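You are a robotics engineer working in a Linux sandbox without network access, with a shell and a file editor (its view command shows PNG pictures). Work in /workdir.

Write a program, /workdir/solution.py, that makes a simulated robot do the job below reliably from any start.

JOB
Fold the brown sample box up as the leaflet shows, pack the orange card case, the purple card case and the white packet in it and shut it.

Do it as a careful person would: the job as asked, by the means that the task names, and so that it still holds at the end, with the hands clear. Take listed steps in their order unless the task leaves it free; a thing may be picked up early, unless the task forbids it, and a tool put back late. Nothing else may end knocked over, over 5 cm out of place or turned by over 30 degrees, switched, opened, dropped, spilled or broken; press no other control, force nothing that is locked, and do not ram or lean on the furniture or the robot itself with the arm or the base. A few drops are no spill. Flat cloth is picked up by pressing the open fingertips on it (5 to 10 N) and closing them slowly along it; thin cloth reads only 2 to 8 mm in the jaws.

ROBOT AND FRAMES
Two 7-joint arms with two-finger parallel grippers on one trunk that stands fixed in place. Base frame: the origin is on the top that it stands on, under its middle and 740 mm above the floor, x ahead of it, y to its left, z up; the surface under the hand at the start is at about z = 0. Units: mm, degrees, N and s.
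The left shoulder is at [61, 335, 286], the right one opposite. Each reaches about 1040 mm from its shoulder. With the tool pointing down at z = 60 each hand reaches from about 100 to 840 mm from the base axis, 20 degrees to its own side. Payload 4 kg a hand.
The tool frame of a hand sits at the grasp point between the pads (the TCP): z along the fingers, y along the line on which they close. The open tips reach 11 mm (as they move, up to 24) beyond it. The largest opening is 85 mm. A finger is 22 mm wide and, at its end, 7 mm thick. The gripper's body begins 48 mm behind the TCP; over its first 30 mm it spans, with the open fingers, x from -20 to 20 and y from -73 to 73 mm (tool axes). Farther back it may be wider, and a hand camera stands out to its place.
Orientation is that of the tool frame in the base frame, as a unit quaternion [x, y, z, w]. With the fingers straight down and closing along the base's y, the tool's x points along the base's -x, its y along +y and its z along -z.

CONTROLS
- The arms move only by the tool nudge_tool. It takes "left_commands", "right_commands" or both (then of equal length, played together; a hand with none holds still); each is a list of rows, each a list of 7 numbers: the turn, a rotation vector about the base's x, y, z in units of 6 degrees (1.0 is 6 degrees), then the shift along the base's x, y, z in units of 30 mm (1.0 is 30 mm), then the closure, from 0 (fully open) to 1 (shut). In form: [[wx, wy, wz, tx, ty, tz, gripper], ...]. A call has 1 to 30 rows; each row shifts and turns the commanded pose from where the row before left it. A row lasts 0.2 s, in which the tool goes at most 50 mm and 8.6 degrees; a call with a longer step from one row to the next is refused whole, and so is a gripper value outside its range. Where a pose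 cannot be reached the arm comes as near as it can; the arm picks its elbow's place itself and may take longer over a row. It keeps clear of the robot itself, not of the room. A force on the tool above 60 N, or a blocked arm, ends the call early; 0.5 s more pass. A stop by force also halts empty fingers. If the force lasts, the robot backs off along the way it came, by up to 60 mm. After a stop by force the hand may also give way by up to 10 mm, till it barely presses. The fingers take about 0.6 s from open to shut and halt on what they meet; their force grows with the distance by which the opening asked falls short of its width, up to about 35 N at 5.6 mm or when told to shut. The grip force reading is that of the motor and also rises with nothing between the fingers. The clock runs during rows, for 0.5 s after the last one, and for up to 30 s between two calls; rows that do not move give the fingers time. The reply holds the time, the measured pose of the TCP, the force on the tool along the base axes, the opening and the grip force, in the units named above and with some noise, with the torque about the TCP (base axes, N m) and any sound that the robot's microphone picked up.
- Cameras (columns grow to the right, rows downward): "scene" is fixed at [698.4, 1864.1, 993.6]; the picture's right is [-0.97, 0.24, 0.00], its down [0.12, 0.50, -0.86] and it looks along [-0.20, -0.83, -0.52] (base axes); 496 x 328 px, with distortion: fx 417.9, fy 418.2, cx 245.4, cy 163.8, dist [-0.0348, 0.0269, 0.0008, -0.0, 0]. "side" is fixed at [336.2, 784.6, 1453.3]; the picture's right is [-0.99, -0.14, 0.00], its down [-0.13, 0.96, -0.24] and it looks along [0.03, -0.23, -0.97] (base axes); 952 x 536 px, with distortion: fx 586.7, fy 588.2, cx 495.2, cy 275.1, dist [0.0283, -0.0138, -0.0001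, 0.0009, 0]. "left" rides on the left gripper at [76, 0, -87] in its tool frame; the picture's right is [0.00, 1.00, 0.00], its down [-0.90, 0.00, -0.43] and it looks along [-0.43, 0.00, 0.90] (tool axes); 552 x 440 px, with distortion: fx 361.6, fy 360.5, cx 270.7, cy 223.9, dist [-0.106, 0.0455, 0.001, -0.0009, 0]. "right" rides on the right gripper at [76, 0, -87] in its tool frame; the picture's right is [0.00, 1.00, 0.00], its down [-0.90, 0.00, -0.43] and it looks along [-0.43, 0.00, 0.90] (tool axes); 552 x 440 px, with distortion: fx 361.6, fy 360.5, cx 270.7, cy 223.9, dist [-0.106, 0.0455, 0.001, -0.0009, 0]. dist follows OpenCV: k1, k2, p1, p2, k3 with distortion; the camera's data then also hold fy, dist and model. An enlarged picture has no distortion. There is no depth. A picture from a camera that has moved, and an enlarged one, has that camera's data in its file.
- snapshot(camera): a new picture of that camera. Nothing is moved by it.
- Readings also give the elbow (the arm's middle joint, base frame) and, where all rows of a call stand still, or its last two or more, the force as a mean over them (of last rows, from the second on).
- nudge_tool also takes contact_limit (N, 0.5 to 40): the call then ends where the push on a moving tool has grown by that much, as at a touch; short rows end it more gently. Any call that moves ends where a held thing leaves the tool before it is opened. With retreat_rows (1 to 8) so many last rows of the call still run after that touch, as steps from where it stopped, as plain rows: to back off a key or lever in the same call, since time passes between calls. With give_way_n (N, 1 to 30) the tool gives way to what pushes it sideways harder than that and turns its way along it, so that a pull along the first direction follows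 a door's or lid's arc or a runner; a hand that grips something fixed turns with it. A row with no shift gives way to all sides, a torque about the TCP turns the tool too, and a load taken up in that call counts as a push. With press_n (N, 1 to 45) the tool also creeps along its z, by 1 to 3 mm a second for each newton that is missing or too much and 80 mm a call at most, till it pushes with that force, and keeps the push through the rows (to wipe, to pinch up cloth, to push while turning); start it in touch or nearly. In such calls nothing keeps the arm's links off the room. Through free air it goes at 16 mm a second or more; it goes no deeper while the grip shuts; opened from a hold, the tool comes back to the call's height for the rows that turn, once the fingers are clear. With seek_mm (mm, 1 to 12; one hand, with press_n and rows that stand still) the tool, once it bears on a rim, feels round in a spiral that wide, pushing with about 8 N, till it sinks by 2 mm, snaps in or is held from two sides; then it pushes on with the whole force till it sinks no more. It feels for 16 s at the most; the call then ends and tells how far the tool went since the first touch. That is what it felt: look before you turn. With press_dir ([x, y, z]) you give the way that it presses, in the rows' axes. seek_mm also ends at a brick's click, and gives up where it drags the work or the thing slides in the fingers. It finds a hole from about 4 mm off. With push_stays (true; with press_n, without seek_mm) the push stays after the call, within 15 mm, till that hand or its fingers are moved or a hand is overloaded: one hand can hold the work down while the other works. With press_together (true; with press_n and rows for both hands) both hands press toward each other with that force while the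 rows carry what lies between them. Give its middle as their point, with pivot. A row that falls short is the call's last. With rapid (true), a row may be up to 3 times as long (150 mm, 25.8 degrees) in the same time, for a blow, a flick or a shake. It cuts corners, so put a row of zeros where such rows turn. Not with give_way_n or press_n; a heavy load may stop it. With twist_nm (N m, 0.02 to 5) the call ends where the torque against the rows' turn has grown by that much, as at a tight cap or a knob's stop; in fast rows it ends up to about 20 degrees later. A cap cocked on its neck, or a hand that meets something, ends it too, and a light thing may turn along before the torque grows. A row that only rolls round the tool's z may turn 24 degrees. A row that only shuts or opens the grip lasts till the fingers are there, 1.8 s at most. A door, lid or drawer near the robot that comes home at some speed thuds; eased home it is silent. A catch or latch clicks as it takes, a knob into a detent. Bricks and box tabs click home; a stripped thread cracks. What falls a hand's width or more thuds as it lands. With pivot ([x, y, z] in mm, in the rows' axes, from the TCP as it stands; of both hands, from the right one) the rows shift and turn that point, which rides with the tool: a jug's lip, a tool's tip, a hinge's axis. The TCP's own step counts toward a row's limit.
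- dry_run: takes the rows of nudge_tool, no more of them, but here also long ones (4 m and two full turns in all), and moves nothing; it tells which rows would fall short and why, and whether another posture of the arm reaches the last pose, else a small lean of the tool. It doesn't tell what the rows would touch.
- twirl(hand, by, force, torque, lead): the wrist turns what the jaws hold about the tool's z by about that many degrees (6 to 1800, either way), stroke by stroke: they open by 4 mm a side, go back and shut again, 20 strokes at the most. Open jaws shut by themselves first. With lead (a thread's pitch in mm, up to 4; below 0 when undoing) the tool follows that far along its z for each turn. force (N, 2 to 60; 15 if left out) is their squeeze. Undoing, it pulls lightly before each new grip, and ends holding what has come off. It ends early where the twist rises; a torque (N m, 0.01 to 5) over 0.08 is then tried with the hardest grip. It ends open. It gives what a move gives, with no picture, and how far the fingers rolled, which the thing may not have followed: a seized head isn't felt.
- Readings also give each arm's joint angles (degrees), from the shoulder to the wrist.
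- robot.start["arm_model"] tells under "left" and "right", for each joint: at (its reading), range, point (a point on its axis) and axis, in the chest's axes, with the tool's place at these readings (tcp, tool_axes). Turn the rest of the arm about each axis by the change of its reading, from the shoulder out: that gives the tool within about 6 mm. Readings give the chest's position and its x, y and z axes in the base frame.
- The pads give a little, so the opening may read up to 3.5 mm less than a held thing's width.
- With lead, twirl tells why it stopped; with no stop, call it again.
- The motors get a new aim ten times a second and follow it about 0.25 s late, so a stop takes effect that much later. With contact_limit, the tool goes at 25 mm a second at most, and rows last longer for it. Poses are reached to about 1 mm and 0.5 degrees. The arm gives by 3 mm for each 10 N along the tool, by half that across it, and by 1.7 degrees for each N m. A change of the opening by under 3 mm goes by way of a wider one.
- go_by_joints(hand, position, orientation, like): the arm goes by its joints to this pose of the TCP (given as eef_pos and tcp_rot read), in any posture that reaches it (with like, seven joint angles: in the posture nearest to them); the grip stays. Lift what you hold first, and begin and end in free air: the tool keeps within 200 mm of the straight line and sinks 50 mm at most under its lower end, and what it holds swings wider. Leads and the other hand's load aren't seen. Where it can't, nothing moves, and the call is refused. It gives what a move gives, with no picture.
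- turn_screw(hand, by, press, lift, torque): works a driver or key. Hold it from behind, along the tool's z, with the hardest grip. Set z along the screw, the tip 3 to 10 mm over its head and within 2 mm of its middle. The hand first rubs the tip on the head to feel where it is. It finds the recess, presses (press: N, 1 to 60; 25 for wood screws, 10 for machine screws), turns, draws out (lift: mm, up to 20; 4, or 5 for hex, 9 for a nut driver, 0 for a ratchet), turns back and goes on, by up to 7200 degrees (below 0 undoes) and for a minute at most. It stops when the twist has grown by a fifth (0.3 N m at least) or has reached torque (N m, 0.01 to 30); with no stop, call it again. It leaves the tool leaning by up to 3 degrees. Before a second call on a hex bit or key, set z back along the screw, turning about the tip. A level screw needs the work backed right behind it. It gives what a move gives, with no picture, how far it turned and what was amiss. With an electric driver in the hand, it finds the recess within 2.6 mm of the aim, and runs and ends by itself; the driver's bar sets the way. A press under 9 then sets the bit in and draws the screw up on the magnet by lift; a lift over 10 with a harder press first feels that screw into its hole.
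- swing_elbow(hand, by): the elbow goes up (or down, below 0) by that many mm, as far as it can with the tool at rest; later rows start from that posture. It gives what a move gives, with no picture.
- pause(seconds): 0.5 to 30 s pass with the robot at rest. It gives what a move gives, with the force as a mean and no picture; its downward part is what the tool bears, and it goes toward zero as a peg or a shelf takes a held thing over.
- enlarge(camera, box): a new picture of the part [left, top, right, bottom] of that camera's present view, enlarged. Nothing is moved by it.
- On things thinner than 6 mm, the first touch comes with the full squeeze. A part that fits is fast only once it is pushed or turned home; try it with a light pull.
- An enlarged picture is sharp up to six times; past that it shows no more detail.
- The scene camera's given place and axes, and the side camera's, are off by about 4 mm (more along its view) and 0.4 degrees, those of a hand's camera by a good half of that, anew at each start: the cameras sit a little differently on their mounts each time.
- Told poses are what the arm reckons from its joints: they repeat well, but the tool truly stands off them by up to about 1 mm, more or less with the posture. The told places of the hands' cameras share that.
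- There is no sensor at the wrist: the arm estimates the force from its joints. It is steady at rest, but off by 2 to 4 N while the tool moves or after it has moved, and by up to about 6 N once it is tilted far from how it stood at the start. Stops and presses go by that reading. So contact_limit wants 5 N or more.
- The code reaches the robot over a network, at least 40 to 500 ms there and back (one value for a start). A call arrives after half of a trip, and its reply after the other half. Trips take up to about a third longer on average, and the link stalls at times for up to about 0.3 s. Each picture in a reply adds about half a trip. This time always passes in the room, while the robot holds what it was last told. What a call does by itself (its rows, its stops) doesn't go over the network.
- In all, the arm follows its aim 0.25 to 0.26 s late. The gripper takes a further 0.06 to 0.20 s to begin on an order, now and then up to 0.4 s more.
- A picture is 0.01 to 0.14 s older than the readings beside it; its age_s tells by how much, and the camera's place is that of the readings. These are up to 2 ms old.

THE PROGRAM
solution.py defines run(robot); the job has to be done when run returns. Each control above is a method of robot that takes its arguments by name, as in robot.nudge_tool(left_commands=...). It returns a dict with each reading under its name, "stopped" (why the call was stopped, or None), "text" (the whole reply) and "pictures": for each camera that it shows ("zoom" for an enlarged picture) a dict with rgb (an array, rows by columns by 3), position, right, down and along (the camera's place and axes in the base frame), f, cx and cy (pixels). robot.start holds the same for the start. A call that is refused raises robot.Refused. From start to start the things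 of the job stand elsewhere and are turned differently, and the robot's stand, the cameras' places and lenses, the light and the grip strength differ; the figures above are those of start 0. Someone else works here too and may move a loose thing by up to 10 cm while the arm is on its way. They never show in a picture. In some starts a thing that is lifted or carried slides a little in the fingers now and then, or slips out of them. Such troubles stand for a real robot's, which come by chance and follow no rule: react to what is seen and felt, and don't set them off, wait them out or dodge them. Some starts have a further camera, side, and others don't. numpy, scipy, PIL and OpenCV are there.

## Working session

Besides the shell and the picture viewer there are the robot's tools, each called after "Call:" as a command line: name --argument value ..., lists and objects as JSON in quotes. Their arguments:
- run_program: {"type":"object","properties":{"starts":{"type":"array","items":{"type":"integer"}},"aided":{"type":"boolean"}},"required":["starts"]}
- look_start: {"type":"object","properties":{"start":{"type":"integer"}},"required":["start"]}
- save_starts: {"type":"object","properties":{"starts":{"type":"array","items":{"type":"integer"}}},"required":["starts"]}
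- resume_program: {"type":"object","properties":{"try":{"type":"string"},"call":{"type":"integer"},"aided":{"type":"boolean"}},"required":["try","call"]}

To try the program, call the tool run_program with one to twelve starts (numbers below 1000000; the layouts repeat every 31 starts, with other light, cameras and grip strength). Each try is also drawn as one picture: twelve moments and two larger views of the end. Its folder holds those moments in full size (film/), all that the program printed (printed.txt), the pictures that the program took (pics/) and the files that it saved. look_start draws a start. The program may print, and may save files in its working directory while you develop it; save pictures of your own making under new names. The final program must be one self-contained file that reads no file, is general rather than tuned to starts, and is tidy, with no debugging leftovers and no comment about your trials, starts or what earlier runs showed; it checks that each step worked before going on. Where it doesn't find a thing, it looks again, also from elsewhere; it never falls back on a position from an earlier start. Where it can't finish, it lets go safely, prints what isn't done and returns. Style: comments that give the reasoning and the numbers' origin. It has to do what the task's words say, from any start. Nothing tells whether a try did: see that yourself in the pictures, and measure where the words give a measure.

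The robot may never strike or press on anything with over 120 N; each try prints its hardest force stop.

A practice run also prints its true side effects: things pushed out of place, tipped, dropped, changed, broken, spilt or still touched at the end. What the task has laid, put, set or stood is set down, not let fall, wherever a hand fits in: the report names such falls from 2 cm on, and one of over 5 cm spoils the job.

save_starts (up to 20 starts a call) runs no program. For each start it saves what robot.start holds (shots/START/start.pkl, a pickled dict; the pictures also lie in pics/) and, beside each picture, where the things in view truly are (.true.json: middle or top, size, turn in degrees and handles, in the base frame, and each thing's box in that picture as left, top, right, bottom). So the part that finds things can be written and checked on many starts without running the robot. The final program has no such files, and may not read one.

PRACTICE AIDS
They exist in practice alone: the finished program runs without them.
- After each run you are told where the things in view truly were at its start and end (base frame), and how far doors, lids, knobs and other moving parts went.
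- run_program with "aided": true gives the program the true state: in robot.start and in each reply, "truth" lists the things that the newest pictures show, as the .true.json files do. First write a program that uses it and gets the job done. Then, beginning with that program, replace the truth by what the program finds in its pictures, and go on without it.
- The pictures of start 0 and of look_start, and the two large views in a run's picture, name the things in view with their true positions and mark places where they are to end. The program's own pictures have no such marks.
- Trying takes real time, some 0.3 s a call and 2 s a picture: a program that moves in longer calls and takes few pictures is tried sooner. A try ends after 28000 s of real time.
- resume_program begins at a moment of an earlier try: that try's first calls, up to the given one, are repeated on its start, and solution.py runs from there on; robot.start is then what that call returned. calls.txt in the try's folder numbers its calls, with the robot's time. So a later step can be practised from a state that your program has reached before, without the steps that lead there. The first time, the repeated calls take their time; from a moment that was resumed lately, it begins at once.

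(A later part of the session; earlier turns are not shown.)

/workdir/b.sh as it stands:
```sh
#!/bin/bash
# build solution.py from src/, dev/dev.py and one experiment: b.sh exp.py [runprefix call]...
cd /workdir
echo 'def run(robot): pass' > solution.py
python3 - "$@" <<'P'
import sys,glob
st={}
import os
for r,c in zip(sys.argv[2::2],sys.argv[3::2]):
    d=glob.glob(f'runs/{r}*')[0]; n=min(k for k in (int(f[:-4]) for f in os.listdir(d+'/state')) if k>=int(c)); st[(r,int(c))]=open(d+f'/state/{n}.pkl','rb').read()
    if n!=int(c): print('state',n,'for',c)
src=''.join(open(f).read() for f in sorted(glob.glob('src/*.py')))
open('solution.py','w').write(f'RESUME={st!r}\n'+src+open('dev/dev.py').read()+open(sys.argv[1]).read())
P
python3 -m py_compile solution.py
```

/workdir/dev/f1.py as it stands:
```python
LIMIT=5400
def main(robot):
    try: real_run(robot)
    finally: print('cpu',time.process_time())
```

Call:
resume_program --try "092_start113" --call 224 --aided true

```text
start 113: the program ran to its end; ended at 423 s after 47 calls; force stops 0; side effects: samples lid is still touched; picture: runs/098_start113/film.png
truly, at the start (base frame, mm): brown sample box middle [293.0, 392.0, 2.0], turned -141.0 degrees; orange card case middle [445.0, 657.0, 9.0], turned -14.0 degrees; brown sample box inside top [294.0, 390.0, 3.0], turned -141.0 degrees; purple card case middle [672.0, 292.0, 9.0], turned -179.0 degrees; white packet middle [621.0, 541.0, 10.0], turned -128.0 degrees; leaflet middle [495.0, -3.0, 133.0], turned -136.0 degrees; brown sample box right lid wing middle [305.0, 163.0, 2.0], turned to 0.0 degrees (shut 90.0, open 0.0); brown sample box lid flap middle [461.0, 183.0, 2.0], turned to 0.0 degrees (shut 90.0, open 0.0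); brown sample box left side middle [405.0, 482.0, 2.0], turned to 0.0 degrees (shut 90.0, open 0.0); brown sample box lid middle [408.0, 249.0, 2.0], turned to -0.0 degrees (shut 90.0, open 0.0); brown sample box left front ear middle [344.0, 557.0, 2.0], turned to -0.0 degrees (shut 90.0, open 0.0); brown sample box left back ear middle [464.0, 409.0, 2.0], turned to 0.0 degrees (shut 90.0, open 0.0); brown sample box right back ear middle [240.0, 228.0, 2.0], turned to 0.0 degrees (shut 90.0, open 0.0); brown sample box back wall middle [352.0, 318.0, 2.0], turned to -0.0 degrees (shut 90.0, open 0.0); brown sample box left lid wing middle [514.0, 331.0, 2.0], turned to 0.0 degrees (shut 90.0, open 0.0); brown sample box front wall middle [234.0, 465.0, 2.0], turned to -0.0 degrees (shut 90.0, open 0.0)
truly, at the end (base frame, mm): brown sample box middle [381.0, 274.0, 2.0], turned 18.0 degrees; orange card case middle [480.0, 752.0, 9.0], turned -13.0 degrees; brown sample box inside top [380.0, 275.0, 3.0], turned 18.0 degrees; purple card case middle [672.0, 292.0, 9.0], turned -179.0 degrees; white packet middle [690.0, 611.0, 10.0], turned -123.0 degrees; brown sample box lid middle [324.0, 448.0, 1.0], turned to 0.5 degrees (shut 90.0, open 0.0); brown sample box wall top middle [402.0, 208.0, 47.0], turned to 86.3 degrees (shut 90.0, open 0.0); brown sample box inner wall middle [401.0, 212.0, 25.0], turned to 92.8 degrees (shut 90.0, open 0.0); brown sample box front wall middle [403.0, 205.0, 24.0], turned to 89.3 degrees (shut 90.0, open 0.0); brown sample box lid flap middle [297.0, 528.0, 1.0], turned to 0.2 degrees (shut 90.0, open 0.0); brown sample box back wall middle [351.0, 363.0, 2.0], turned to -0.7 degrees (shut 90.0, open 0.0); brown sample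 box left front ear middle [314.0, 180.0, 24.0], turned to 89.6 degrees (shut 90.0, open 0.0); brown sample box right lid wing middle [450.0, 492.0, 2.0], turned to 0.3 degrees (shut 90.0, open 0.0); brown sample box left lid wing middle [195.0, 409.0, 2.0], turned to 0.4 degrees (shut 90.0, open 0.0); brown sample box right back ear middle [482.0, 401.0, 24.0], turned to -32.5 degrees (shut 90.0, open 0.0); brown sample box right side middle [496.0, 312.0, 24.0], turned to 89.4 degrees (shut 90.0, open 0.0)
truly, parts that move: brown sample box right lid wing turns from 90 (shut) to 0 (open) degrees: 0 at the start, 0 to 0.3 on the way, 0.3 at the end; brown sample box lid flap turns from 90 (shut) to 0 (open) degrees: 0 at the start, 0 to 0.2 on the way, 0.2 at the end; brown sample box left side turns from 90 (shut) to 0 (open) degrees: 0 at the start, 0 to 90.1 on the way, 89.5 at the end; brown sample box lid turns from 90 (shut) to 0 (open) degrees: -0 at the start, -0 to 1.4 on the way, 0.5 at the end; brown sample box left front ear turns from 90 (shut) to 0 (open) degrees: -0 at the start, -0 to 107.3 on the way, 89.6 at the end; brown sample box left back ear turns from 90 (shut) to 0 (open) degrees: 0 at the start, -33.7 to 0 on the way, -33.6 at the end; brown sample box right back ear turns from 90 (shut) to 0 (open) degrees: 0 at the start, -32.6 to 0 on the way, -32.5 at the end; brown sample box back wall turns from 90 (shut) to 0 (open) degrees: -0 at the start, -1.5 to -0 on the way, -0.7 at the end
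```

```bash
cd /workdir; d=$(ls -d runs/* | tail -1); echo $d; cat $d/log.txt | cut -c1-220
```

```text
runs/098_start113
resume ('092_start113', 224)
right 76 40
[227] cut t=368 box [380.6, 274.0] y18.2 FW=89 WT=77 IW=91 LS=90 LFE=90 RS=90 RFE=90 | l [-0.3, 185.2, 5.5] f[-2, -10, 42] | r [0.8, -43.7, 6.0] f[1, 10, 5]
[229] done t=371 box [380.7, 274.0] y18.3 FW=49 WT=46 IW=51 LFE=83 RS=85 RFE=83 | l [-0.3, 185.2, 5.5] f[-1, -9, 42] | r [0.2, -10.6, 90.3] f[1, 1, -1]
[233] look t=371 d[-0.2, 0.2] -0.1 box [380.2, 273.9] y18.1 WT=31 IW=4 LS=85 LBE=-34 RBE=-33 f[-1, -9, 42] cpu 4
[233] == step 5
[239] look t=381 d[0.4, 0.3] 0.0 box [380.4, 274.2] y18.2 FW=52 WT=36 IW=60 f[-2, -11, 40] cpu 1
[245] look t=387 d[0.0, 0.1] -0.0 box [380.4, 274.4] y18.2  f[-2, -11, 40] cpu 0
[245]    plan inner wall 13 worker right cam 90 hold [0, 185, 6] z[-0.24, 0.0, -0.97] cpu 2
[246] ready t=387 box [380.7, 274.0] y18.3 FW=49 WT=46 IW=51 LFE=83 RFE=83 RBE=-33 | l [-0.4, 184.9, 5.5] f[-2, -11, 40] | r [0.0, -108.3, 75.6] f[1, 1, -1]
[248] 7 aim [0.0, -95.0, 50.0] p[0, 1, 0] lead1 None d[0.1, -0.4] 0.1 FW=51 WT=48 | r [0.4, -94.1, 51.6] f[1, 1, 1]
[249] 10 aim [0.0, -85.0, 50.0] p[0, 3, -2] lead2 None d[0.1, -0.4] 0.1 FW=60 WT=54 IW=55 LS=84 LFE=84 RFE=84 RBE=0 | r [-0.9, -82.7, 50.4] f[0, 1, 1]
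[250] 13 aim [0.0, -75.0, 50.0] p[0, 4, -4] lead4 None d[0.1, -0.4] 0.1 FW=67 IW=54 LFE=86 RFE=87 | r [-0.8, -73.5, 52.5] f[0, -2, 7]
[251] 16 aim [0.0, -65.0, 49.0] p[0, 5, -6] lead5 None d[0.1, -0.4] 0.1 FW=80 WT=56 IW=50 LS=85 LFE=98 RFE=100 | r [-0.7, -62.0, 53.6] f[0, -1, 11]
[252] 19 aim [0.0, -56.0, 48.0] p[0, 5, -7] lead6 None d[0.1, -0.4] 0.1 FW=90 WT=56 IW=47 LS=87 LFE=107 RFE=110 | r [-0.7, -52.9, 53.0] f[-1, -2, 11]
[253] 22 aim [0.0, -48.0, 48.0] p[0, 4, -8] lead6 None d[0.1, -0.4] 0.1 FW=80 WT=61 IW=56 LFE=88 RFE=88 | r [-2.7, -45.8, 47.1] f[-1, 0, 4]
[254] 25 aim [0.0, -41.0, 49.0] p[0, 3, -8] lead7 None d[0.1, -0.4] 0.1 FW=77 WT=59 RS=87 | r [-2.5, -39.3, 45.0] f[1, -1, 3]
[255] 28 aim [0.0, -35.0, 48.0] p[0, 0, -9] lead8 None d[0.1, -0.4] 0.1 FW=76 WT=58 IW=58 | r [-2.4, -35.9, 42.9] f[0, -1, 3]
[256] 31 aim [0.0, -32.0, 45.0] p[0, -3, -12] lead12 None d[0.1, -0.4] 0.1 FW=77 IW=63 LS=88 RS=88 | r [-1.5, -34.8, 39.0] f[0, 1, 3]
[257] 34 aim [0.0, -34.0, 40.0] p[0, -5, -17] lead17 None d[0.1, -0.4] 0.1 FW=80 WT=52 IW=78 LS=89 RS=89 | r [-1.7, -35.6, 33.4] f[1, 6, 9]
[258] 37 aim [0.0, -36.0, 34.0] p[0, -8, -17] lead19 None d[0.1, -0.4] 0.1 FW=82 WT=45 IW=91 | r [-1.9, -36.4, 30.3] f[0, 9, 14]
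[259] 40 aim [-0.0, -38.0, 29.0] p[0, -10, -12] lead16 None d[0.1, -0.4] 0.1 FW=87 WT=51 IW=99 | r [-1.9, -39.2, 22.7] f[1, 10, 2]
[260] 43 aim [0.0, -40.0, 24.0] p[0, -9, -7] lead12 None d[0.1, -0.4] 0.1 FW=88 WT=68 IW=97 | r [-2.1, -44.8, 16.3] f[-2, 5, 0]
[261] 46 aim [-0.0, -42.0, 17.0] p[0, -9, -4] lead10 None d[0.1, -0.4] 0.1 WT=74 IW=96 | r [-0.4, -46.6, 13.3] f[0, 4, 1]
[262] 49 aim [-0.0, -42.0, 8.0] p[0, -8, -5] lead10 None d[0.1, -0.2] -0.1 WT=75 | r [0.1, -44.9, 6.6] f[0, 5, 3]
[263] 52 aim [0.0, -45.0, 5.0] p[0, -12, -2] lead12 None d[0.1, -0.2] -0.1  | r [-0.1, -45.0, 4.1] f[1, 13, 0]
[264] 55 aim [0.0, -51.0, 5.0] p[0, -19, 2] lead17 None d[0.1, -0.4] 0.1 FW=90 WT=71 IW=109 | r [1.2, -52.2, 4.7] f[0, 17, -1]
[265] 58 aim [0.0, -52.0, 5.0] p[0, -21, 4] lead18 None d[0.1, -0.4] 0.1 BW=-2 LID=1 | r [1.1, -52.2, 5.0] f[0, 22, -1]
   TEXT 266 heard: click, click
[267] done t=423 box [380.7, 274.0] y18.3 FW=89 WT=86 IW=93 LFE=90 RFE=90 RBE=-32 | l [-0.3, 184.9, 5.6] f[0, -10, 42] | r [0.2, -66.4, 86.0] f[1, 1, 1]
clicks 2
```

```bash
cd /workdir; cp -r src tmp/src_098; ./b.sh dev/f1.py
```

```text
(no output)
```

Call:
run_program --starts '[135,141,144,119,121,122,123,124,125,126,130,131]' --aided true

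```text
start 135: the program ran to its end; ended at 558 s after 405 calls; force stops 0; side effects: none; picture: runs/099_start135/film.png
truly, at the start (base frame, mm): brown sample box middle [267.0, -4.0, 2.0], turned 113.0 degrees; orange card case middle [442.0, -215.0, 9.0], turned -1.0 degrees; brown sample box inside top [266.0, -5.0, 3.0], turned 113.0 degrees; purple card case middle [354.0, -495.0, 9.0], turned -41.0 degrees; white packet middle [277.0, -357.0, 10.0], turned -49.0 degrees; brown sample box front wall middle [354.0, 33.0, 2.0], turned to -0.0 degrees (shut 90.0, open 0.0); brown sample box wall top middle [378.0, 43.0, 2.0], turned to -0.0 degrees (shut 90.0, open 0.0); brown sample box inner wall middle [401.0, 53.0, 2.0], turned to -0.0 degrees (shut 90.0, open 0.0); brown sample box left front ear middle [413.0, -98.0, 2.0], turned to -0.0 degrees (shut 90.0, open 0.0); brown sample box left side middle [324.0, -136.0, 2.0], turned to 0.0 degrees (shut 90.0, open 0.0); brown sample box back wall middle [180.0, -41.0, 2.0], turned to -0.0 degrees (shut 90.0, open 0.0); brown sample box left back ear middle [238.0, -173.0, 2.0], turned to 0.0 degrees (shut 90.0, open 0.0); brown sample box right front ear middle [299.0, 167.0, 2.0], turned to -0.0 degrees (shut 90.0, open 0.0); brown sample box right side middle [210.0, 129.0, 2.0], turned to 0.0 degrees (shut 90.0, open 0.0); brown sample box right back ear middle [124.0, 91.0, 2.0], turned to 0.0 degrees (shut 90.0, open 0.0); brown sample box lid middle [99.0, -76.0, 2.0], turned to -0.0 degrees (shut 90.0, open 0.0)
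truly, at the end (base frame, mm): brown sample box middle [484.0, -266.0, 2.0], turned 42.0 degrees; orange card case middle [530.0, -223.0, 12.0], turned 42.0 degrees; brown sample box inside top [483.0, -265.0, 3.0], turned 42.0 degrees; purple card case middle [435.0, -306.0, 12.0], turned -139.0 degrees; white packet middle [481.0, -262.0, 13.0], turned -138.0 degrees; brown sample box wall top middle [530.0, -317.0, 47.0], turned to 88.9 degrees (shut 90.0, open 0.0); brown sample box lid flap middle [524.0, -311.0, 28.0], turned to 85.3 degrees (shut 90.0, open 0.0); brown sample box inner wall middle [528.0, -314.0, 25.0], turned to 91.4 degrees (shut 90.0, open 0.0); brown sample box front wall middle [532.0, -319.0, 24.0], turned to 89.4 degrees (shut 90.0, open 0.0); brown sample box lid middle [479.0, -260.0, 46.0], turned to 93.0 degrees (shut 90.0, open 0.0); brown sample box back wall middle [436.0, -211.0, 24.0], turned to 87.1 degrees (shut 90.0, open 0.0); brown sample box left front ear middle [460.0, -379.0, 24.0], turned to 89.6 degrees (shut 90.0, open 0.0); brown sample box right front ear middle [599.0, -255.0, 24.0], turned to 89.6 degrees (shut 90.0, open 0.0); brown sample box left back ear middle [367.0, -279.0, 24.0], turned to 89.3 degrees (shut 90.0, open 0.0); brown sample box left lid wing middle [393.0, -341.0, 29.0], turned to 87.5 degrees (shut 90.0, open 0.0); brown sample box right lid wing middle [569.0, -184.0, 29.0], turned to 87.7 degrees (shut 90.0, open 0.0)
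truly, parts that move: brown sample box front wall turns from 90 (shut) to 0 (open) degrees: -0 at the start, -0 to 90.6 on the way, 89.4 at the end; brown sample box wall top turns from 90 (shut) to 0 (open) degrees: -0 at the start, -0 to 88.9 on the way, 88.9 at the end; brown sample box inner wall turns from 90 (shut) to 0 (open) degrees: -0 at the start, -0 to 106.9 on the way, 91.4 at the end; brown sample box left front ear turns from 90 (shut) to 0 (open) degrees: -0 at the start, -31.3 to 134.8 on the way, 89.6 at the end; brown sample box left side turns from 90 (shut) to 0 (open) degrees: 0 at the start, 0 to 146.9 on the way, 89.2 at the end; brown sample box back wall turns from 90 (shut) to 0 (open) degrees: -0 at the start, -0.3 to 90.6 on the way, 87.1 at the end; brown sample box left back ear turns from 90 (shut) to 0 (open) degrees: 0 at the start, -31.3 to 153.5 on the way, 89.3 at the end; brown sample box right front ear turns from 90 (shut) to 0 (open) degrees: -0 at the start, -27.4 to 112.7 on the way, 89.6 at the end

start 141: the program ran to its end; ended at 567 s after 407 calls; force stops 1, the hardest at 60 N; side effects: none; picture: runs/099_start141/film.png
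truly, at the start (base frame, mm): brown sample box middle [257.0, 14.0, 2.0], turned 168.0 degrees; orange card case middle [498.0, -320.0, 9.0], turned -63.0 degrees; brown sample box inside top [256.0, 12.0, 3.0], turned 168.0 degrees; purple card case middle [380.0, -474.0, 9.0], turned 141.0 degrees; white packet middle [295.0, -393.0, 10.0], turned -14.0 degrees; brown sample box left side middle [397.0, -17.0, 2.0], turned to 0.0 degrees (shut 90.0, open 0.0); brown sample box left back ear middle [377.0, -109.0, 2.0], turned to 0.0 degrees (shut 90.0, open 0.0); brown sample box left front ear middle [418.0, 77.0, 2.0], turned to -0.0 degrees (shut 90.0, open 0.0); brown sample box back wall middle [237.0, -79.0, 2.0], turned to -0.0 degrees (shut 90.0, open 0.0); brown sample box left lid wing middle [348.0, -197.0, 2.0], turned to 0.0 degrees (shut 90.0, open 0.0); brown sample box front wall middle [277.0, 106.0, 2.0], turned to -0.0 degrees (shut 90.0, open 0.0); brown sample box wall top middle [282.0, 131.0, 2.0], turned to -0.0 degrees (shut 90.0, open 0.0); brown sample box lid middle [218.0, -166.0, 2.0], turned to -0.0 degrees (shut 90.0, open 0.0); brown sample box inner wall middle [288.0, 156.0, 2.0], turned to -0.0 degrees (shut 90.0, open 0.0); brown sample box right side middle [116.0, 44.0, 2.0], turned to 0.0 degrees (shut 90.0, open 0.0); brown sample box lid flap middle [200.0, -248.0, 2.0], turned to 0.0 degrees (shut 90.0, open 0.0)
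truly, at the end (base frame, mm): brown sample box middle [420.0, -23.0, 2.0], turned -178.0 degrees; orange card case middle [481.0, -21.0, 12.0], turned 2.0 degrees; brown sample box inside top [420.0, -25.0, 3.0], turned -178.0 degrees; purple card case middle [354.0, -28.0, 12.0], turned -178.0 degrees; white packet middle [420.0, -29.0, 13.0], turned 2.0 degrees; brown sample box wall top middle [417.0, 46.0, 47.0], turned to 87.3 degrees (shut 90.0, open 0.0); brown sample box lid flap middle [417.0, 37.0, 28.0], turned to 86.4 degrees (shut 90.0, open 0.0); brown sample box inner wall middle [417.0, 42.0, 25.0], turned to 92.0 degrees (shut 90.0, open 0.0); brown sample box front wall middle [417.0, 49.0, 24.0], turned to 89.3 degrees (shut 90.0, open 0.0); brown sample box lid middle [420.0, -30.0, 47.0], turned to 92.8 degrees (shut 90.0, open 0.0); brown sample box back wall middle [422.0, -96.0, 24.0], turned to 87.1 degrees (shut 90.0, open 0.0); brown sample box left front ear middle [510.0, 49.0, 24.0], turned to 89.6 degrees (shut 90.0, open 0.0); brown sample box right front ear middle [324.0, 42.0, 25.0], turned to 89.6 degrees (shut 90.0, open 0.0); brown sample box left back ear middle [518.0, -88.0, 24.0], turned to 89.4 degrees (shut 90.0, open 0.0); brown sample box left lid wing middle [537.0, -23.0, 30.0], turned to 87.6 degrees (shut 90.0, open 0.0); brown sample box right lid wing middle [302.0, -32.0, 30.0], turned to 87.7 degrees (shut 90.0, open 0.0)
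truly, parts that move: brown sample box left side turns from 90 (shut) to 0 (open) degrees: 0 at the start, 0 to 147 on the way, 89.7 at the end; brown sample box left back ear turns from 90 (shut) to 0 (open) degrees: 0 at the start, -31.5 to 141.8 on the way, 89.4 at the end; brown sample box left front ear turns from 90 (shut) to 0 (open) degrees: -0 at the start, -31.5 to 133.7 on the way, 89.6 at the end; brown sample box back wall turns from 90 (shut) to 0 (open) degrees: -0 at the start, -0.5 to 90.6 on the way, 87.1 at the end; brown sample box left lid wing turns from 90 (shut) to 0 (open) degrees: 0 at the start, 0 to 88.3 on the way, 87.6 at the end; brown sample box front wall turns from 90 (shut) to 0 (open) degrees: -0 at the start, -0 to 90.6 on the way, 89.3 at the end; brown sample box wall top turns from 90 (shut) to 0 (open) degrees: -0 at the start, -0 to 87.4 on the way, 87.3 at the end; brown sample box lid turns from 90 (shut) to 0 (open) degrees: -0 at the start, -0.2 to 92.8 on the way, 92.8 at the end

start 144: the program ran to its end; ended at 673 s after 438 calls; force stops 0; side effects: none; picture: runs/099_start144/film.png
truly, at the start (base frame, mm): brown sample box middle [293.0, 392.0, 2.0], turned -141.0 degrees; orange card case middle [445.0, 657.0, 9.0], turned -14.0 degrees; brown sample box inside top [294.0, 390.0, 3.0], turned -141.0 degrees; purple card case middle [672.0, 292.0, 9.0], turned -179.0 degrees; white packet middle [621.0, 541.0, 10.0], turned -128.0 degrees; leaflet middle [495.0, -3.0, 133.0], turned -136.0 degrees; brown sample box right lid wing middle [305.0, 163.0, 2.0], turned to 0.0 degrees (shut 90.0, open 0.0); brown sample box lid flap middle [461.0, 183.0, 2.0], turned to 0.0 degrees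 (shut 90.0, open 0.0); brown sample box left front ear middle [344.0, 557.0, 2.0], turned to -0.0 degrees (shut 90.0, open 0.0); brown sample box lid middle [408.0, 249.0, 2.0], turned to -0.0 degrees (shut 90.0, open 0.0); brown sample box left side middle [405.0, 482.0, 2.0], turned to 0.0 degrees (shut 90.0, open 0.0); brown sample box right back ear middle [240.0, 228.0, 2.0], turned to 0.0 degrees (shut 90.0, open 0.0); brown sample box left back ear middle [464.0, 409.0, 2.0], turned to 0.0 degrees (shut 90.0, open 0.0); brown sample box back wall middle [352.0, 318.0, 2.0], turned to -0.0 degrees (shut 90.0, open 0.0); brown sample box front wall middle [234.0, 465.0, 2.0], turned to -0.0 degrees (shut 90.0, open 0.0); brown sample box wall top middle [217.0, 485.0, 2.0], turned to -0.0 degrees (shut 90.0, open 0.0)
truly, at the end (base frame, mm): brown sample box middle [338.0, 345.0, 2.0], turned 143.0 degrees; orange card case middle [386.0, 306.0, 12.0], turned -37.0 degrees; brown sample box inside top [337.0, 344.0, 3.0], turned 143.0 degrees; purple card case middle [287.0, 382.0, 12.0], turned 142.0 degrees; white packet middle [334.0, 341.0, 13.0], turned 142.0 degrees; brown sample box wall top middle [380.0, 399.0, 47.0], turned to 88.2 degrees (shut 90.0, open 0.0); brown sample box lid flap middle [375.0, 393.0, 28.0], turned to 85.1 degrees (shut 90.0, open 0.0); brown sample box inner wall middle [378.0, 397.0, 25.0], turned to 92.3 degrees (shut 90.0, open 0.0); brown sample box front wall middle [382.0, 402.0, 24.0], turned to 89.4 degrees (shut 90.0, open 0.0); brown sample box lid middle [334.0, 339.0, 46.0], turned to 92.9 degrees (shut 90.0, open 0.0); brown sample box back wall middle [294.0, 287.0, 24.0], turned to 87.1 degrees (shut 90.0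, open 0.0); brown sample box left front ear middle [453.0, 343.0, 24.0], turned to 89.6 degrees (shut 90.0, open 0.0); brown sample box right front ear middle [306.0, 456.0, 24.0], turned to 89.6 degrees (shut 90.0, open 0.0); brown sample box right back ear middle [220.0, 349.0, 24.0], turned to 89.4 degrees (shut 90.0, open 0.0); brown sample box left back ear middle [373.0, 232.0, 24.0], turned to 89.4 degrees (shut 90.0, open 0.0); brown sample box left lid wing middle [429.0, 270.0, 29.0], turned to 87.7 degrees (shut 90.0, open 0.0)
truly, parts that move: brown sample box right lid wing turns from 90 (shut) to 0 (open) degrees: 0 at the start, 0 to 88.1 on the way, 87.6 at the end; brown sample box lid flap turns from 90 (shut) to 0 (open) degrees: 0 at the start, 0 to 95.3 on the way, 85.1 at the end; brown sample box left front ear turns from 90 (shut) to 0 (open) degrees: -0 at the start, -34.4 to 134.2 on the way, 89.6 at the end; brown sample box lid turns from 90 (shut) to 0 (open) degrees: -0 at the start, -0.3 to 92.9 on the way, 92.9 at the end; brown sample box left side turns from 90 (shut) to 0 (open) degrees: 0 at the start, 0 to 146.7 on the way, 90 at the end; brown sample box right back ear turns from 90 (shut) to 0 (open) degrees: 0 at the start, -34.7 to 142.2 on the way, 89.4 at the end; brown sample box left back ear turns from 90 (shut) to 0 (open) degrees: 0 at the start, -34.5 to 172 on the way, 89.4 at the end; brown sample box back wall turns from 90 (shut) to 0 (open) degrees: -0 at the start, -0.9 to 90.5 on the way, 87.1 at the end

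start 119: the program ran to its end; ended at 581 s after 435 calls; force stops 0; side effects: none; picture: runs/099_start119/film.png
truly, at the start (base frame, mm): brown sample box middle [218.0, 77.0, 2.0], turned 172.0 degrees; orange card case middle [474.0, -4.0, 9.0], turned -36.0 degrees; brown sample box inside top [218.0, 75.0, 3.0], turned 172.0 degrees; purple card case middle [364.0, -264.0, 9.0], turned -152.0 degrees; white packet middle [483.0, -217.0, 10.0], turned -101.0 degrees; brown sample box left front ear middle [374.0, 152.0, 2.0], turned to -0.0 degrees (shut 90.0, open 0.0); brown sample box left side middle [361.0, 56.0, 2.0], turned to 0.0 degrees (shut 90.0, open 0.0); brown sample box left lid wing middle [324.0, -127.0, 2.0], turned to 0.0 degrees (shut 90.0, open 0.0); brown sample box left back ear middle [347.0, -36.0, 2.0], turned to 0.0 degrees (shut 90.0, open 0.0); brown sample box front wall middle [231.0, 170.0, 2.0], turned to -0.0 degrees (shut 90.0, open 0.0); brown sample box wall top middle [235.0, 196.0, 2.0], turned to -0.0 degrees (shut 90.0, open 0.0); brown sample box inner wall middle [239.0, 221.0, 2.0], turned to -0.0 degrees (shut 90.0, open 0.0); brown sample box back wall middle [204.0, -16.0, 2.0], turned to -0.0 degrees (shut 90.0, open 0.0); brown sample box lid flap middle [179.0, -188.0, 2.0], turned to 0.0 degrees (shut 90.0, open 0.0); brown sample box lid middle [191.0, -104.0, 2.0], turned to -0.0 degrees (shut 90.0, open 0.0)
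truly, at the end (base frame, mm): brown sample box middle [420.0, -27.0, 2.0], turned -177.0 degrees; orange card case middle [484.0, -25.0, 12.0], turned 3.0 degrees; brown sample box inside top [420.0, -28.0, 3.0], turned -177.0 degrees; purple card case middle [357.0, -32.0, 12.0], turned 3.0 degrees; white packet middle [419.0, -33.0, 13.0], turned 3.0 degrees; brown sample box wall top middle [416.0, 42.0, 47.0], turned to 87.0 degrees (shut 90.0, open 0.0); brown sample box lid flap middle [417.0, 34.0, 28.0], turned to 85.2 degrees (shut 90.0, open 0.0); brown sample box inner wall middle [416.0, 39.0, 25.0], turned to 93.5 degrees (shut 90.0, open 0.0); brown sample box front wall middle [416.0, 45.0, 24.0], turned to 89.4 degrees (shut 90.0, open 0.0); brown sample box lid middle [420.0, -34.0, 47.0], turned to 92.8 degrees (shut 90.0, open 0.0); brown sample box back wall middle [424.0, -99.0, 24.0], turned to 87.1 degrees (shut 90.0, open 0.0); brown sample box right front ear middle [323.0, 36.0, 25.0], turned to 89.6 degrees (shut 90.0, open 0.0); brown sample box left front ear middle [509.0, 47.0, 24.0], turned to 89.6 degrees (shut 90.0, open 0.0); brown sample box left back ear middle [520.0, -90.0, 24.0], turned to 89.4 degrees (shut 90.0, open 0.0); brown sample box right back ear middle [328.0, -100.0, 24.0], turned to 89.4 degrees (shut 90.0, open 0.0); brown sample box left lid wing middle [538.0, -24.0, 30.0], turned to 87.6 degrees (shut 90.0, open 0.0)
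truly, parts that move: brown sample box left front ear turns from 90 (shut) to 0 (open) degrees: -0 at the start, -26.3 to 96.6 on the way, 89.6 at the end; brown sample box left side turns from 90 (shut) to 0 (open) degrees: 0 at the start, 0 to 146.6 on the way, 89.6 at the end; brown sample box left lid wing turns from 90 (shut) to 0 (open) degrees: 0 at the start, 0 to 88.2 on the way, 87.6 at the end; brown sample box left back ear turns from 90 (shut) to 0 (open) degrees: 0 at the start, -26.2 to 123.5 on the way, 89.4 at the end; brown sample box front wall turns from 90 (shut) to 0 (open) degrees: -0 at the start, -0 to 90.6 on the way, 89.4 at the end; brown sample box wall top turns from 90 (shut) to 0 (open) degrees: -0 at the start, -0 to 87 on the way, 87 at the end; brown sample box inner wall turns from 90 (shut) to 0 (open) degrees: -0 at the start, -0 to 109.8 on the way, 93.5 at the end; brown sample box back wall turns from 90 (shut) to 0 (open) degrees: -0 at the start, -2 to 90.6 on the way, 87.1 at the end

start 121: the program ran to its end; ended at 653 s after 421 calls; force stops 0; side effects: none; picture: runs/099_start121/film.png
truly, at the start (base frame, mm): brown sample box middle [239.0, -81.0, 2.0], turned 117.0 degrees; orange card case middle [469.0, -233.0, 9.0], turned -144.0 degrees; brown sample box inside top [238.0, -82.0, 3.0], turned 117.0 degrees; purple card case middle [360.0, -511.0, 9.0], turned -70.0 degrees; white packet middle [311.0, -341.0, 10.0], turned -132.0 degrees; brown sample box inner wall middle [369.0, -15.0, 2.0], turned to -0.0 degrees (shut 90.0, open 0.0); brown sample box wall top middle [346.0, -26.0, 2.0], turned to -0.0 degrees (shut 90.0, open 0.0); brown sample box front wall middle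 [323.0, -38.0, 2.0], turned to -0.0 degrees (shut 90.0, open 0.0); brown sample box left front ear middle [391.0, -165.0, 2.0], turned to -0.0 degrees (shut 90.0, open 0.0); brown sample box right front ear middle [260.0, 91.0, 2.0], turned to -0.0 degrees (shut 90.0, open 0.0); brown sample box left side middle [305.0, -209.0, 2.0], turned to 0.0 degrees (shut 90.0, open 0.0); brown sample box right side middle [174.0, 47.0, 2.0], turned to 0.0 degrees (shut 90.0, open 0.0); brown sample box back wall middle [155.0, -124.0, 2.0], turned to -0.0 degrees (shut 90.0, open 0.0); brown sample box left back ear middle [221.0, -252.0, 2.0], turned to 0.0 degrees (shut 90.0, open 0.0); brown sample box right back ear middle [90.0, 5.0, 2.0], turned to 0.0 degrees (shut 90.0, open 0.0); brown sample box lid middle [76.0, -164.0, 2.0], turned to -0.0 degrees (shut 90.0, open 0.0)
truly, at the end (base frame, mm): brown sample box middle [455.0, -212.0, 2.0], turned 63.0 degrees; orange card case middle [483.0, -155.0, 12.0], turned -117.0 degrees; brown sample box inside top [454.0, -211.0, 3.0], turned 63.0 degrees; purple card case middle [424.0, -266.0, 12.0], turned -116.0 degrees; white packet middle [450.0, -209.0, 13.0], turned -117.0 degrees; brown sample box wall top middle [516.0, -242.0, 47.0], turned to 89.0 degrees (shut 90.0, open 0.0); brown sample box lid flap middle [509.0, -239.0, 28.0], turned to 85.0 degrees (shut 90.0, open 0.0); brown sample box inner wall middle [513.0, -241.0, 25.0], turned to 91.5 degrees (shut 90.0, open 0.0); brown sample box front wall middle [519.0, -244.0, 24.0], turned to 89.4 degrees (shut 90.0, open 0.0); brown sample box lid middle [449.0, -208.0, 46.0], turned to 93.0 degrees (shut 90.0, open 0.0); brown sample box back wall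 middle [390.0, -179.0, 24.0], turned to 87.1 degrees (shut 90.0, open 0.0); brown sample box right front ear middle [558.0, -159.0, 24.0], turned to 89.6 degrees (shut 90.0, open 0.0); brown sample box left front ear middle [474.0, -326.0, 24.0], turned to 89.6 degrees (shut 90.0, open 0.0); brown sample box left back ear middle [350.0, -267.0, 24.0], turned to 89.3 degrees (shut 90.0, open 0.0); brown sample box right back ear middle [437.0, -95.0, 24.0], turned to 89.3 degrees (shut 90.0, open 0.0); brown sample box right lid wing middle [504.0, -104.0, 29.0], turned to 87.6 degrees (shut 90.0, open 0.0)
truly, parts that move: brown sample box inner wall turns from 90 (shut) to 0 (open) degrees: -0 at the start, -0 to 106.5 on the way, 91.5 at the end; brown sample box wall top turns from 90 (shut) to 0 (open) degrees: -0 at the start, -0 to 89 on the way, 89 at the end; brown sample box front wall turns from 90 (shut) to 0 (open) degrees: -0 at the start, -0 to 90.6 on the way, 89.4 at the end; brown sample box left front ear turns from 90 (shut) to 0 (open) degrees: -0 at the start, -25.4 to 113.5 on the way, 89.6 at the end; brown sample box right front ear turns from 90 (shut) to 0 (open) degrees: -0 at the start, -33.7 to 139.9 on the way, 89.6 at the end; brown sample box left side turns from 90 (shut) to 0 (open) degrees: 0 at the start, 0 to 146.2 on the way, 89.1 at the end; brown sample box right side turns from 90 (shut) to 0 (open) degrees: 0 at the start, 0 to 147.3 on the way, 89.5 at the end; brown sample box back wall turns from 90 (shut) to 0 (open) degrees: -0 at the start, -1.1 to 90.5 on the way, 87.1 at the end

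start 122: the program ran to its end; ended at 753 s after 427 calls; force stops 0; side effects: none; picture: runs/099_start122/film.png
truly, at the start (base frame, mm): brown sample box middle [309.0, 396.0, 2.0], turned -128.0 degrees; orange card case middle [608.0, 644.0, 9.0], turned 83.0 degrees; brown sample box inside top [310.0, 395.0, 3.0], turned -128.0 degrees; purple card case middle [671.0, 285.0, 9.0], turned 42.0 degrees; white packet middle [546.0, 506.0, 10.0], turned 44.0 degrees; leaflet middle [403.0, -49.0, 133.0], turned -140.0 degrees; brown sample box right lid wing middle [373.0, 176.0, 2.0], turned to 0.0 degrees (shut 90.0, open 0.0); brown sample box lid flap middle [520.0, 231.0, 2.0], turned to 0.0 degrees (shut 90.0, open 0.0); brown sample box lid middle [453.0, 283.0, 2.0], turned to -0.0 degrees (shut 90.0, open 0.0); brown sample box right back ear middle [294.0, 225.0, 2.0], turned to 0.0 degrees (shut 90.0, open 0.0); brown sample box left side middle [398.0, 510.0, 2.0], turned to 0.0 degrees (shut 90.0, open 0.0); brown sample box back wall middle [383.0, 338.0, 2.0], turned to -0.0 degrees (shut 90.0, open 0.0); brown sample box left front ear middle [322.0, 569.0, 2.0], turned to -0.0 degrees (shut 90.0, open 0.0); brown sample box left back ear middle [472.0, 452.0, 2.0], turned to 0.0 degrees (shut 90.0, open 0.0); brown sample box front wall middle [235.0, 455.0, 2.0], turned to -0.0 degrees (shut 90.0, open 0.0); brown sample box wall top middle [215.0, 471.0, 2.0], turned to -0.0 degrees (shut 90.0, open 0.0)
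truly, at the end (base frame, mm): brown sample box middle [338.0, 340.0, 2.0], turned -55.0 degrees; orange card case middle [304.0, 393.0, 12.0], turned -56.0 degrees; brown sample box inside top [339.0, 341.0, 3.0], turned -55.0 degrees; purple card case middle [375.0, 289.0, 12.0], turned -56.0 degrees; white packet middle [343.0, 343.0, 13.0], turned 125.0 degrees; brown sample box wall top middle [281.0, 301.0, 47.0], turned to 86.8 degrees (shut 90.0, open 0.0); brown sample box lid flap middle [288.0, 306.0, 28.0], turned to 86.6 degrees (shut 90.0, open 0.0); brown sample box inner wall middle [284.0, 303.0, 25.0], turned to 92.4 degrees (shut 90.0, open 0.0); brown sample box front wall middle [278.0, 299.0, 24.0], turned to 89.3 degrees (shut 90.0, open 0.0); brown sample box lid middle [343.0, 344.0, 47.0], turned to 92.7 degrees (shut 90.0, open 0.0); brown sample box back wall middle [397.0, 381.0, 24.0], turned to 87.1 degrees (shut 90.0, open 0.0); brown sample box right front ear middle [334.0, 224.0, 24.0], turned to 89.6 degrees (shut 90.0, open 0.0); brown sample box left front ear middle [228.0, 378.0, 24.0], turned to 89.6 degrees (shut 90.0, open 0.0); brown sample box right back ear middle [449.0, 300.0, 24.0], turned to 89.4 degrees (shut 90.0, open 0.0); brown sample box left back ear middle [339.0, 458.0, 24.0], turned to 89.4 degrees (shut 90.0, open 0.0); brown sample box right lid wing middle [408.0, 245.0, 30.0], turned to 87.6 degrees (shut 90.0, open 0.0)
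truly, parts that move: brown sample box right lid wing turns from 90 (shut) to 0 (open) degrees: 0 at the start, 0 to 88.1 on the way, 87.6 at the end; brown sample box lid flap turns from 90 (shut) to 0 (open) degrees: 0 at the start, 0 to 91.4 on the way, 86.6 at the end; brown sample box lid turns from 90 (shut) to 0 (open) degrees: -0 at the start, -0.2 to 92.7 on the way, 92.7 at the end; brown sample box right back ear turns from 90 (shut) to 0 (open) degrees: 0 at the start, -35.1 to 172 on the way, 89.4 at the end; brown sample box left side turns from 90 (shut) to 0 (open) degrees: 0 at the start, 0 to 147 on the way, 89.8 at the end; brown sample box back wall turns from 90 (shut) to 0 (open) degrees: -0 at the start, -1.4 to 90.6 on the way, 87.1 at the end; brown sample box left front ear turns from 90 (shut) to 0 (open) degrees: -0 at the start, -31.5 to 144.4 on the way, 89.6 at the end; brown sample box left back ear turns from 90 (shut) to 0 (open) degrees: 0 at the start, -31.5 to 145.3 on the way, 89.4 at the end

start 123: the program ran to its end; ended at 745 s after 491 calls; force stops 1, the hardest at 60 N; side effects: none; picture: runs/099_start123/film.png
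truly, at the start (base frame, mm): brown sample box middle [160.0, 96.0, 2.0], turned 107.0 degrees; orange card case middle [351.0, -188.0, 9.0], turned -143.0 degrees; brown sample box inside top [158.0, 95.0, 3.0], turned 107.0 degrees; purple card case middle [250.0, -137.0, 9.0], turned 141.0 degrees; white packet middle [122.0, -188.0, 10.0], turned 121.0 degrees; brown sample box inner wall middle [298.0, 139.0, 2.0], turned to -0.0 degrees (shut 90.0, open 0.0); brown sample box wall top middle [274.0, 131.0, 2.0], turned to -0.0 degrees (shut 90.0, open 0.0); brown sample box left front ear middle [295.0, -13.0, 2.0], turned to -0.0 degrees (shut 90.0, open 0.0); brown sample box front wall middle [250.0, 124.0, 2.0], turned to -0.0 degrees (shut 90.0, open 0.0); brown sample box left side middle [203.0, -42.0, 2.0], turned to 0.0 degrees (shut 90.0, open 0.0); brown sample box right front ear middle [209.0, 262.0, 2.0], turned to -0.0 degrees (shut 90.0, open 0.0)
truly, at the end (base frame, mm): brown sample box middle [397.0, -114.0, 2.0], turned 87.0 degrees; orange card case middle [391.0, -177.0, 12.0], turned -93.0 degrees; brown sample box inside top [396.0, -114.0, 3.0], turned 87.0 degrees; purple card case middle [399.0, -51.0, 12.0], turned 87.0 degrees; white packet middle [392.0, -114.0, 13.0], turned 87.0 degrees; brown sample box wall top middle [466.0, -117.0, 47.0], turned to 88.7 degrees (shut 90.0, open 0.0); brown sample box lid flap middle [458.0, -117.0, 28.0], turned to 86.3 degrees (shut 90.0, open 0.0); brown sample box inner wall middle [462.0, -117.0, 25.0], turned to 90.6 degrees (shut 90.0, open 0.0); brown sample box front wall middle [469.0, -118.0, 24.0], turned to 89.4 degrees (shut 90.0, open 0.0); brown sample box lid middle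 [390.0, -114.0, 46.0], turned to 92.9 degrees (shut 90.0, open 0.0); brown sample box back wall middle [325.0, -110.0, 24.0], turned to 87.1 degrees (shut 90.0, open 0.0); brown sample box left front ear middle [461.0, -210.0, 24.0], turned to 89.6 degrees (shut 90.0, open 0.0); brown sample box right front ear middle [470.0, -25.0, 24.0], turned to 89.6 degrees (shut 90.0, open 0.0); brown sample box right back ear middle [334.0, -15.0, 24.0], turned to 89.4 degrees (shut 90.0, open 0.0); brown sample box left back ear middle [324.0, -207.0, 24.0], turned to 89.4 degrees (shut 90.0, open 0.0); brown sample box left lid wing middle [387.0, -231.0, 29.0], turned to 87.6 degrees (shut 90.0, open 0.0)
truly, parts that move: brown sample box inner wall turns from 90 (shut) to 0 (open) degrees: -0 at the start, -0 to 106.2 on the way, 90.6 at the end; brown sample box wall top turns from 90 (shut) to 0 (open) degrees: -0 at the start, -0 to 89.2 on the way, 88.7 at the end; brown sample box left front ear turns from 90 (shut) to 0 (open) degrees: -0 at the start, -32.9 to 142.8 on the way, 89.6 at the end; brown sample box front wall turns from 90 (shut) to 0 (open) degrees: -0 at the start, -0 to 90.6 on the way, 89.4 at the end; brown sample box left side turns from 90 (shut) to 0 (open) degrees: 0 at the start, 0 to 147.3 on the way, 89.8 at the end; brown sample box right front ear turns from 90 (shut) to 0 (open) degrees: -0 at the start, -34.2 to 141.2 on the way, 89.6 at the end; brown sample box back wall turns from 90 (shut) to 0 (open) degrees: -0 at the start, -0.5 to 90.6 on the way, 87.1 at the end; brown sample box right side turns from 90 (shut) to 0 (open) degrees: 0 at the start, 0 to 147.7 on the way, 89.8 at the end

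start 124: the program ran to its end; ended at 546 s after 360 calls; force stops 2, the hardest at 71 N; side effects: none; picture: runs/099_start124/film.png
truly, at the start (base frame, mm): brown sample box middle [246.0, 448.0, 2.0], turned -115.0 degrees; orange card case middle [462.0, 703.0, 9.0], turned 139.0 degrees; brown sample box inside top [247.0, 447.0, 3.0], turned -115.0 degrees; purple card case middle [647.0, 402.0, 9.0], turned -30.0 degrees; white packet middle [598.0, 247.0, 10.0], turned -86.0 degrees; leaflet middle [349.0, -71.0, 133.0], turned -148.0 degrees; brown sample box left back ear middle [391.0, 540.0, 2.0], turned to 0.0 degrees (shut 90.0, open 0.0); brown sample box left side middle [306.0, 579.0, 2.0], turned to 0.0 degrees (shut 90.0, open 0.0); brown sample box left lid wing middle [471.0, 492.0, 2.0], turned to 0.0 degrees (shut 90.0, open 0.0); brown sample box left front ear middle [218.0, 619.0, 2.0], turned to -0.0 degrees (shut 90.0, open 0.0); brown sample box back wall middle [331.0, 409.0, 2.0], turned to -0.0 degrees (shut 90.0, open 0.0); brown sample box lid middle [412.0, 371.0, 2.0], turned to -0.0 degrees (shut 90.0, open 0.0); brown sample box right lid wing middle [358.0, 248.0, 2.0], turned to 0.0 degrees (shut 90.0, open 0.0); brown sample box front wall middle [160.0, 488.0, 2.0], turned to -0.0 degrees (shut 90.0, open 0.0); brown sample box wall top middle [136.0, 498.0, 2.0], turned to -0.0 degrees (shut 90.0, open 0.0); brown sample box lid flap middle [489.0, 336.0, 2.0], turned to 0.0 degrees (shut 90.0, open 0.0)
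truly, at the end (base frame, mm): brown sample box middle [330.0, 297.0, 2.0], turned 23.0 degrees; orange card case middle [462.0, 703.0, 9.0], turned 139.0 degrees; brown sample box inside top [329.0, 298.0, 3.0], turned 23.0 degrees; purple card case middle [691.0, 364.0, 9.0], turned -34.0 degrees; white packet middle [598.0, 247.0, 10.0], turned -86.0 degrees; brown sample box inner wall middle [381.0, 177.0, 46.0], turned to -0.7 degrees (shut 90.0, open 0.0); brown sample box wall top middle [373.0, 195.0, 31.0], turned to -1.0 degrees (shut 90.0, open 0.0); brown sample box front wall middle [365.0, 214.0, 15.0], turned to 37.9 degrees (shut 90.0, open 0.0); brown sample box lid middle [257.0, 465.0, 2.0], turned to 0.1 degrees (shut 90.0, open 0.0); brown sample box right front ear middle [447.0, 268.0, 28.0], turned to 81.7 degrees (shut 90.0, open 0.0); brown sample box left front ear middle [271.0, 192.0, 26.0], turned to 81.0 degrees (shut 90.0, open 0.0); brown sample box lid flap middle [224.0, 543.0, 2.0], turned to 0.2 degrees (shut 90.0, open 0.0); brown sample box back wall middle [293.0, 383.0, 2.0], turned to -0.1 degrees (shut 90.0, open 0.0); brown sample box left side middle [216.0, 248.0, 24.0], turned to 85.1 degrees (shut 90.0, open 0.0); brown sample box right side middle [445.0, 346.0, 24.0], turned to 81.4 degrees (shut 90.0, open 0.0); brown sample box right lid wing middle [379.0, 520.0, 2.0], turned to 0.5 degrees (shut 90.0, open 0.0)
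truly, parts that move: brown sample box left back ear turns from 90 (shut) to 0 (open) degrees: 0 at the start, -35.5 to 0.2 on the way, -32.9 at the end; brown sample box left side turns from 90 (shut) to 0 (open) degrees: 0 at the start, 0 to 149.3 on the way, 85.1 at the end; brown sample box left lid wing turns from 90 (shut) to 0 (open) degrees: 0 at the start, 0 to 0.4 on the way, 0.4 at the end; brown sample box left front ear turns from 90 (shut) to 0 (open) degrees: -0 at the start, -35.4 to 143.8 on the way, 81 at the end; brown sample box back wall turns from 90 (shut) to 0 (open) degrees: -0 at the start, -0.2 to 0.2 on the way, -0.1 at the end; brown sample box lid turns from 90 (shut) to 0 (open) degrees: -0 at the start, -0.1 to 0.1 on the way, 0.1 at the end; brown sample box right lid wing turns from 90 (shut) to 0 (open) degrees: 0 at the start, 0 to 0.5 on the way, 0.5 at the end; brown sample box front wall turns from 90 (shut) to 0 (open) degrees: -0 at the start, -0 to 90.3 on the way, 37.9 at the end

start 125: the program ran to its end; ended at 811 s after 594 calls; force stops 0; side effects: none; picture: runs/099_start125/film.png
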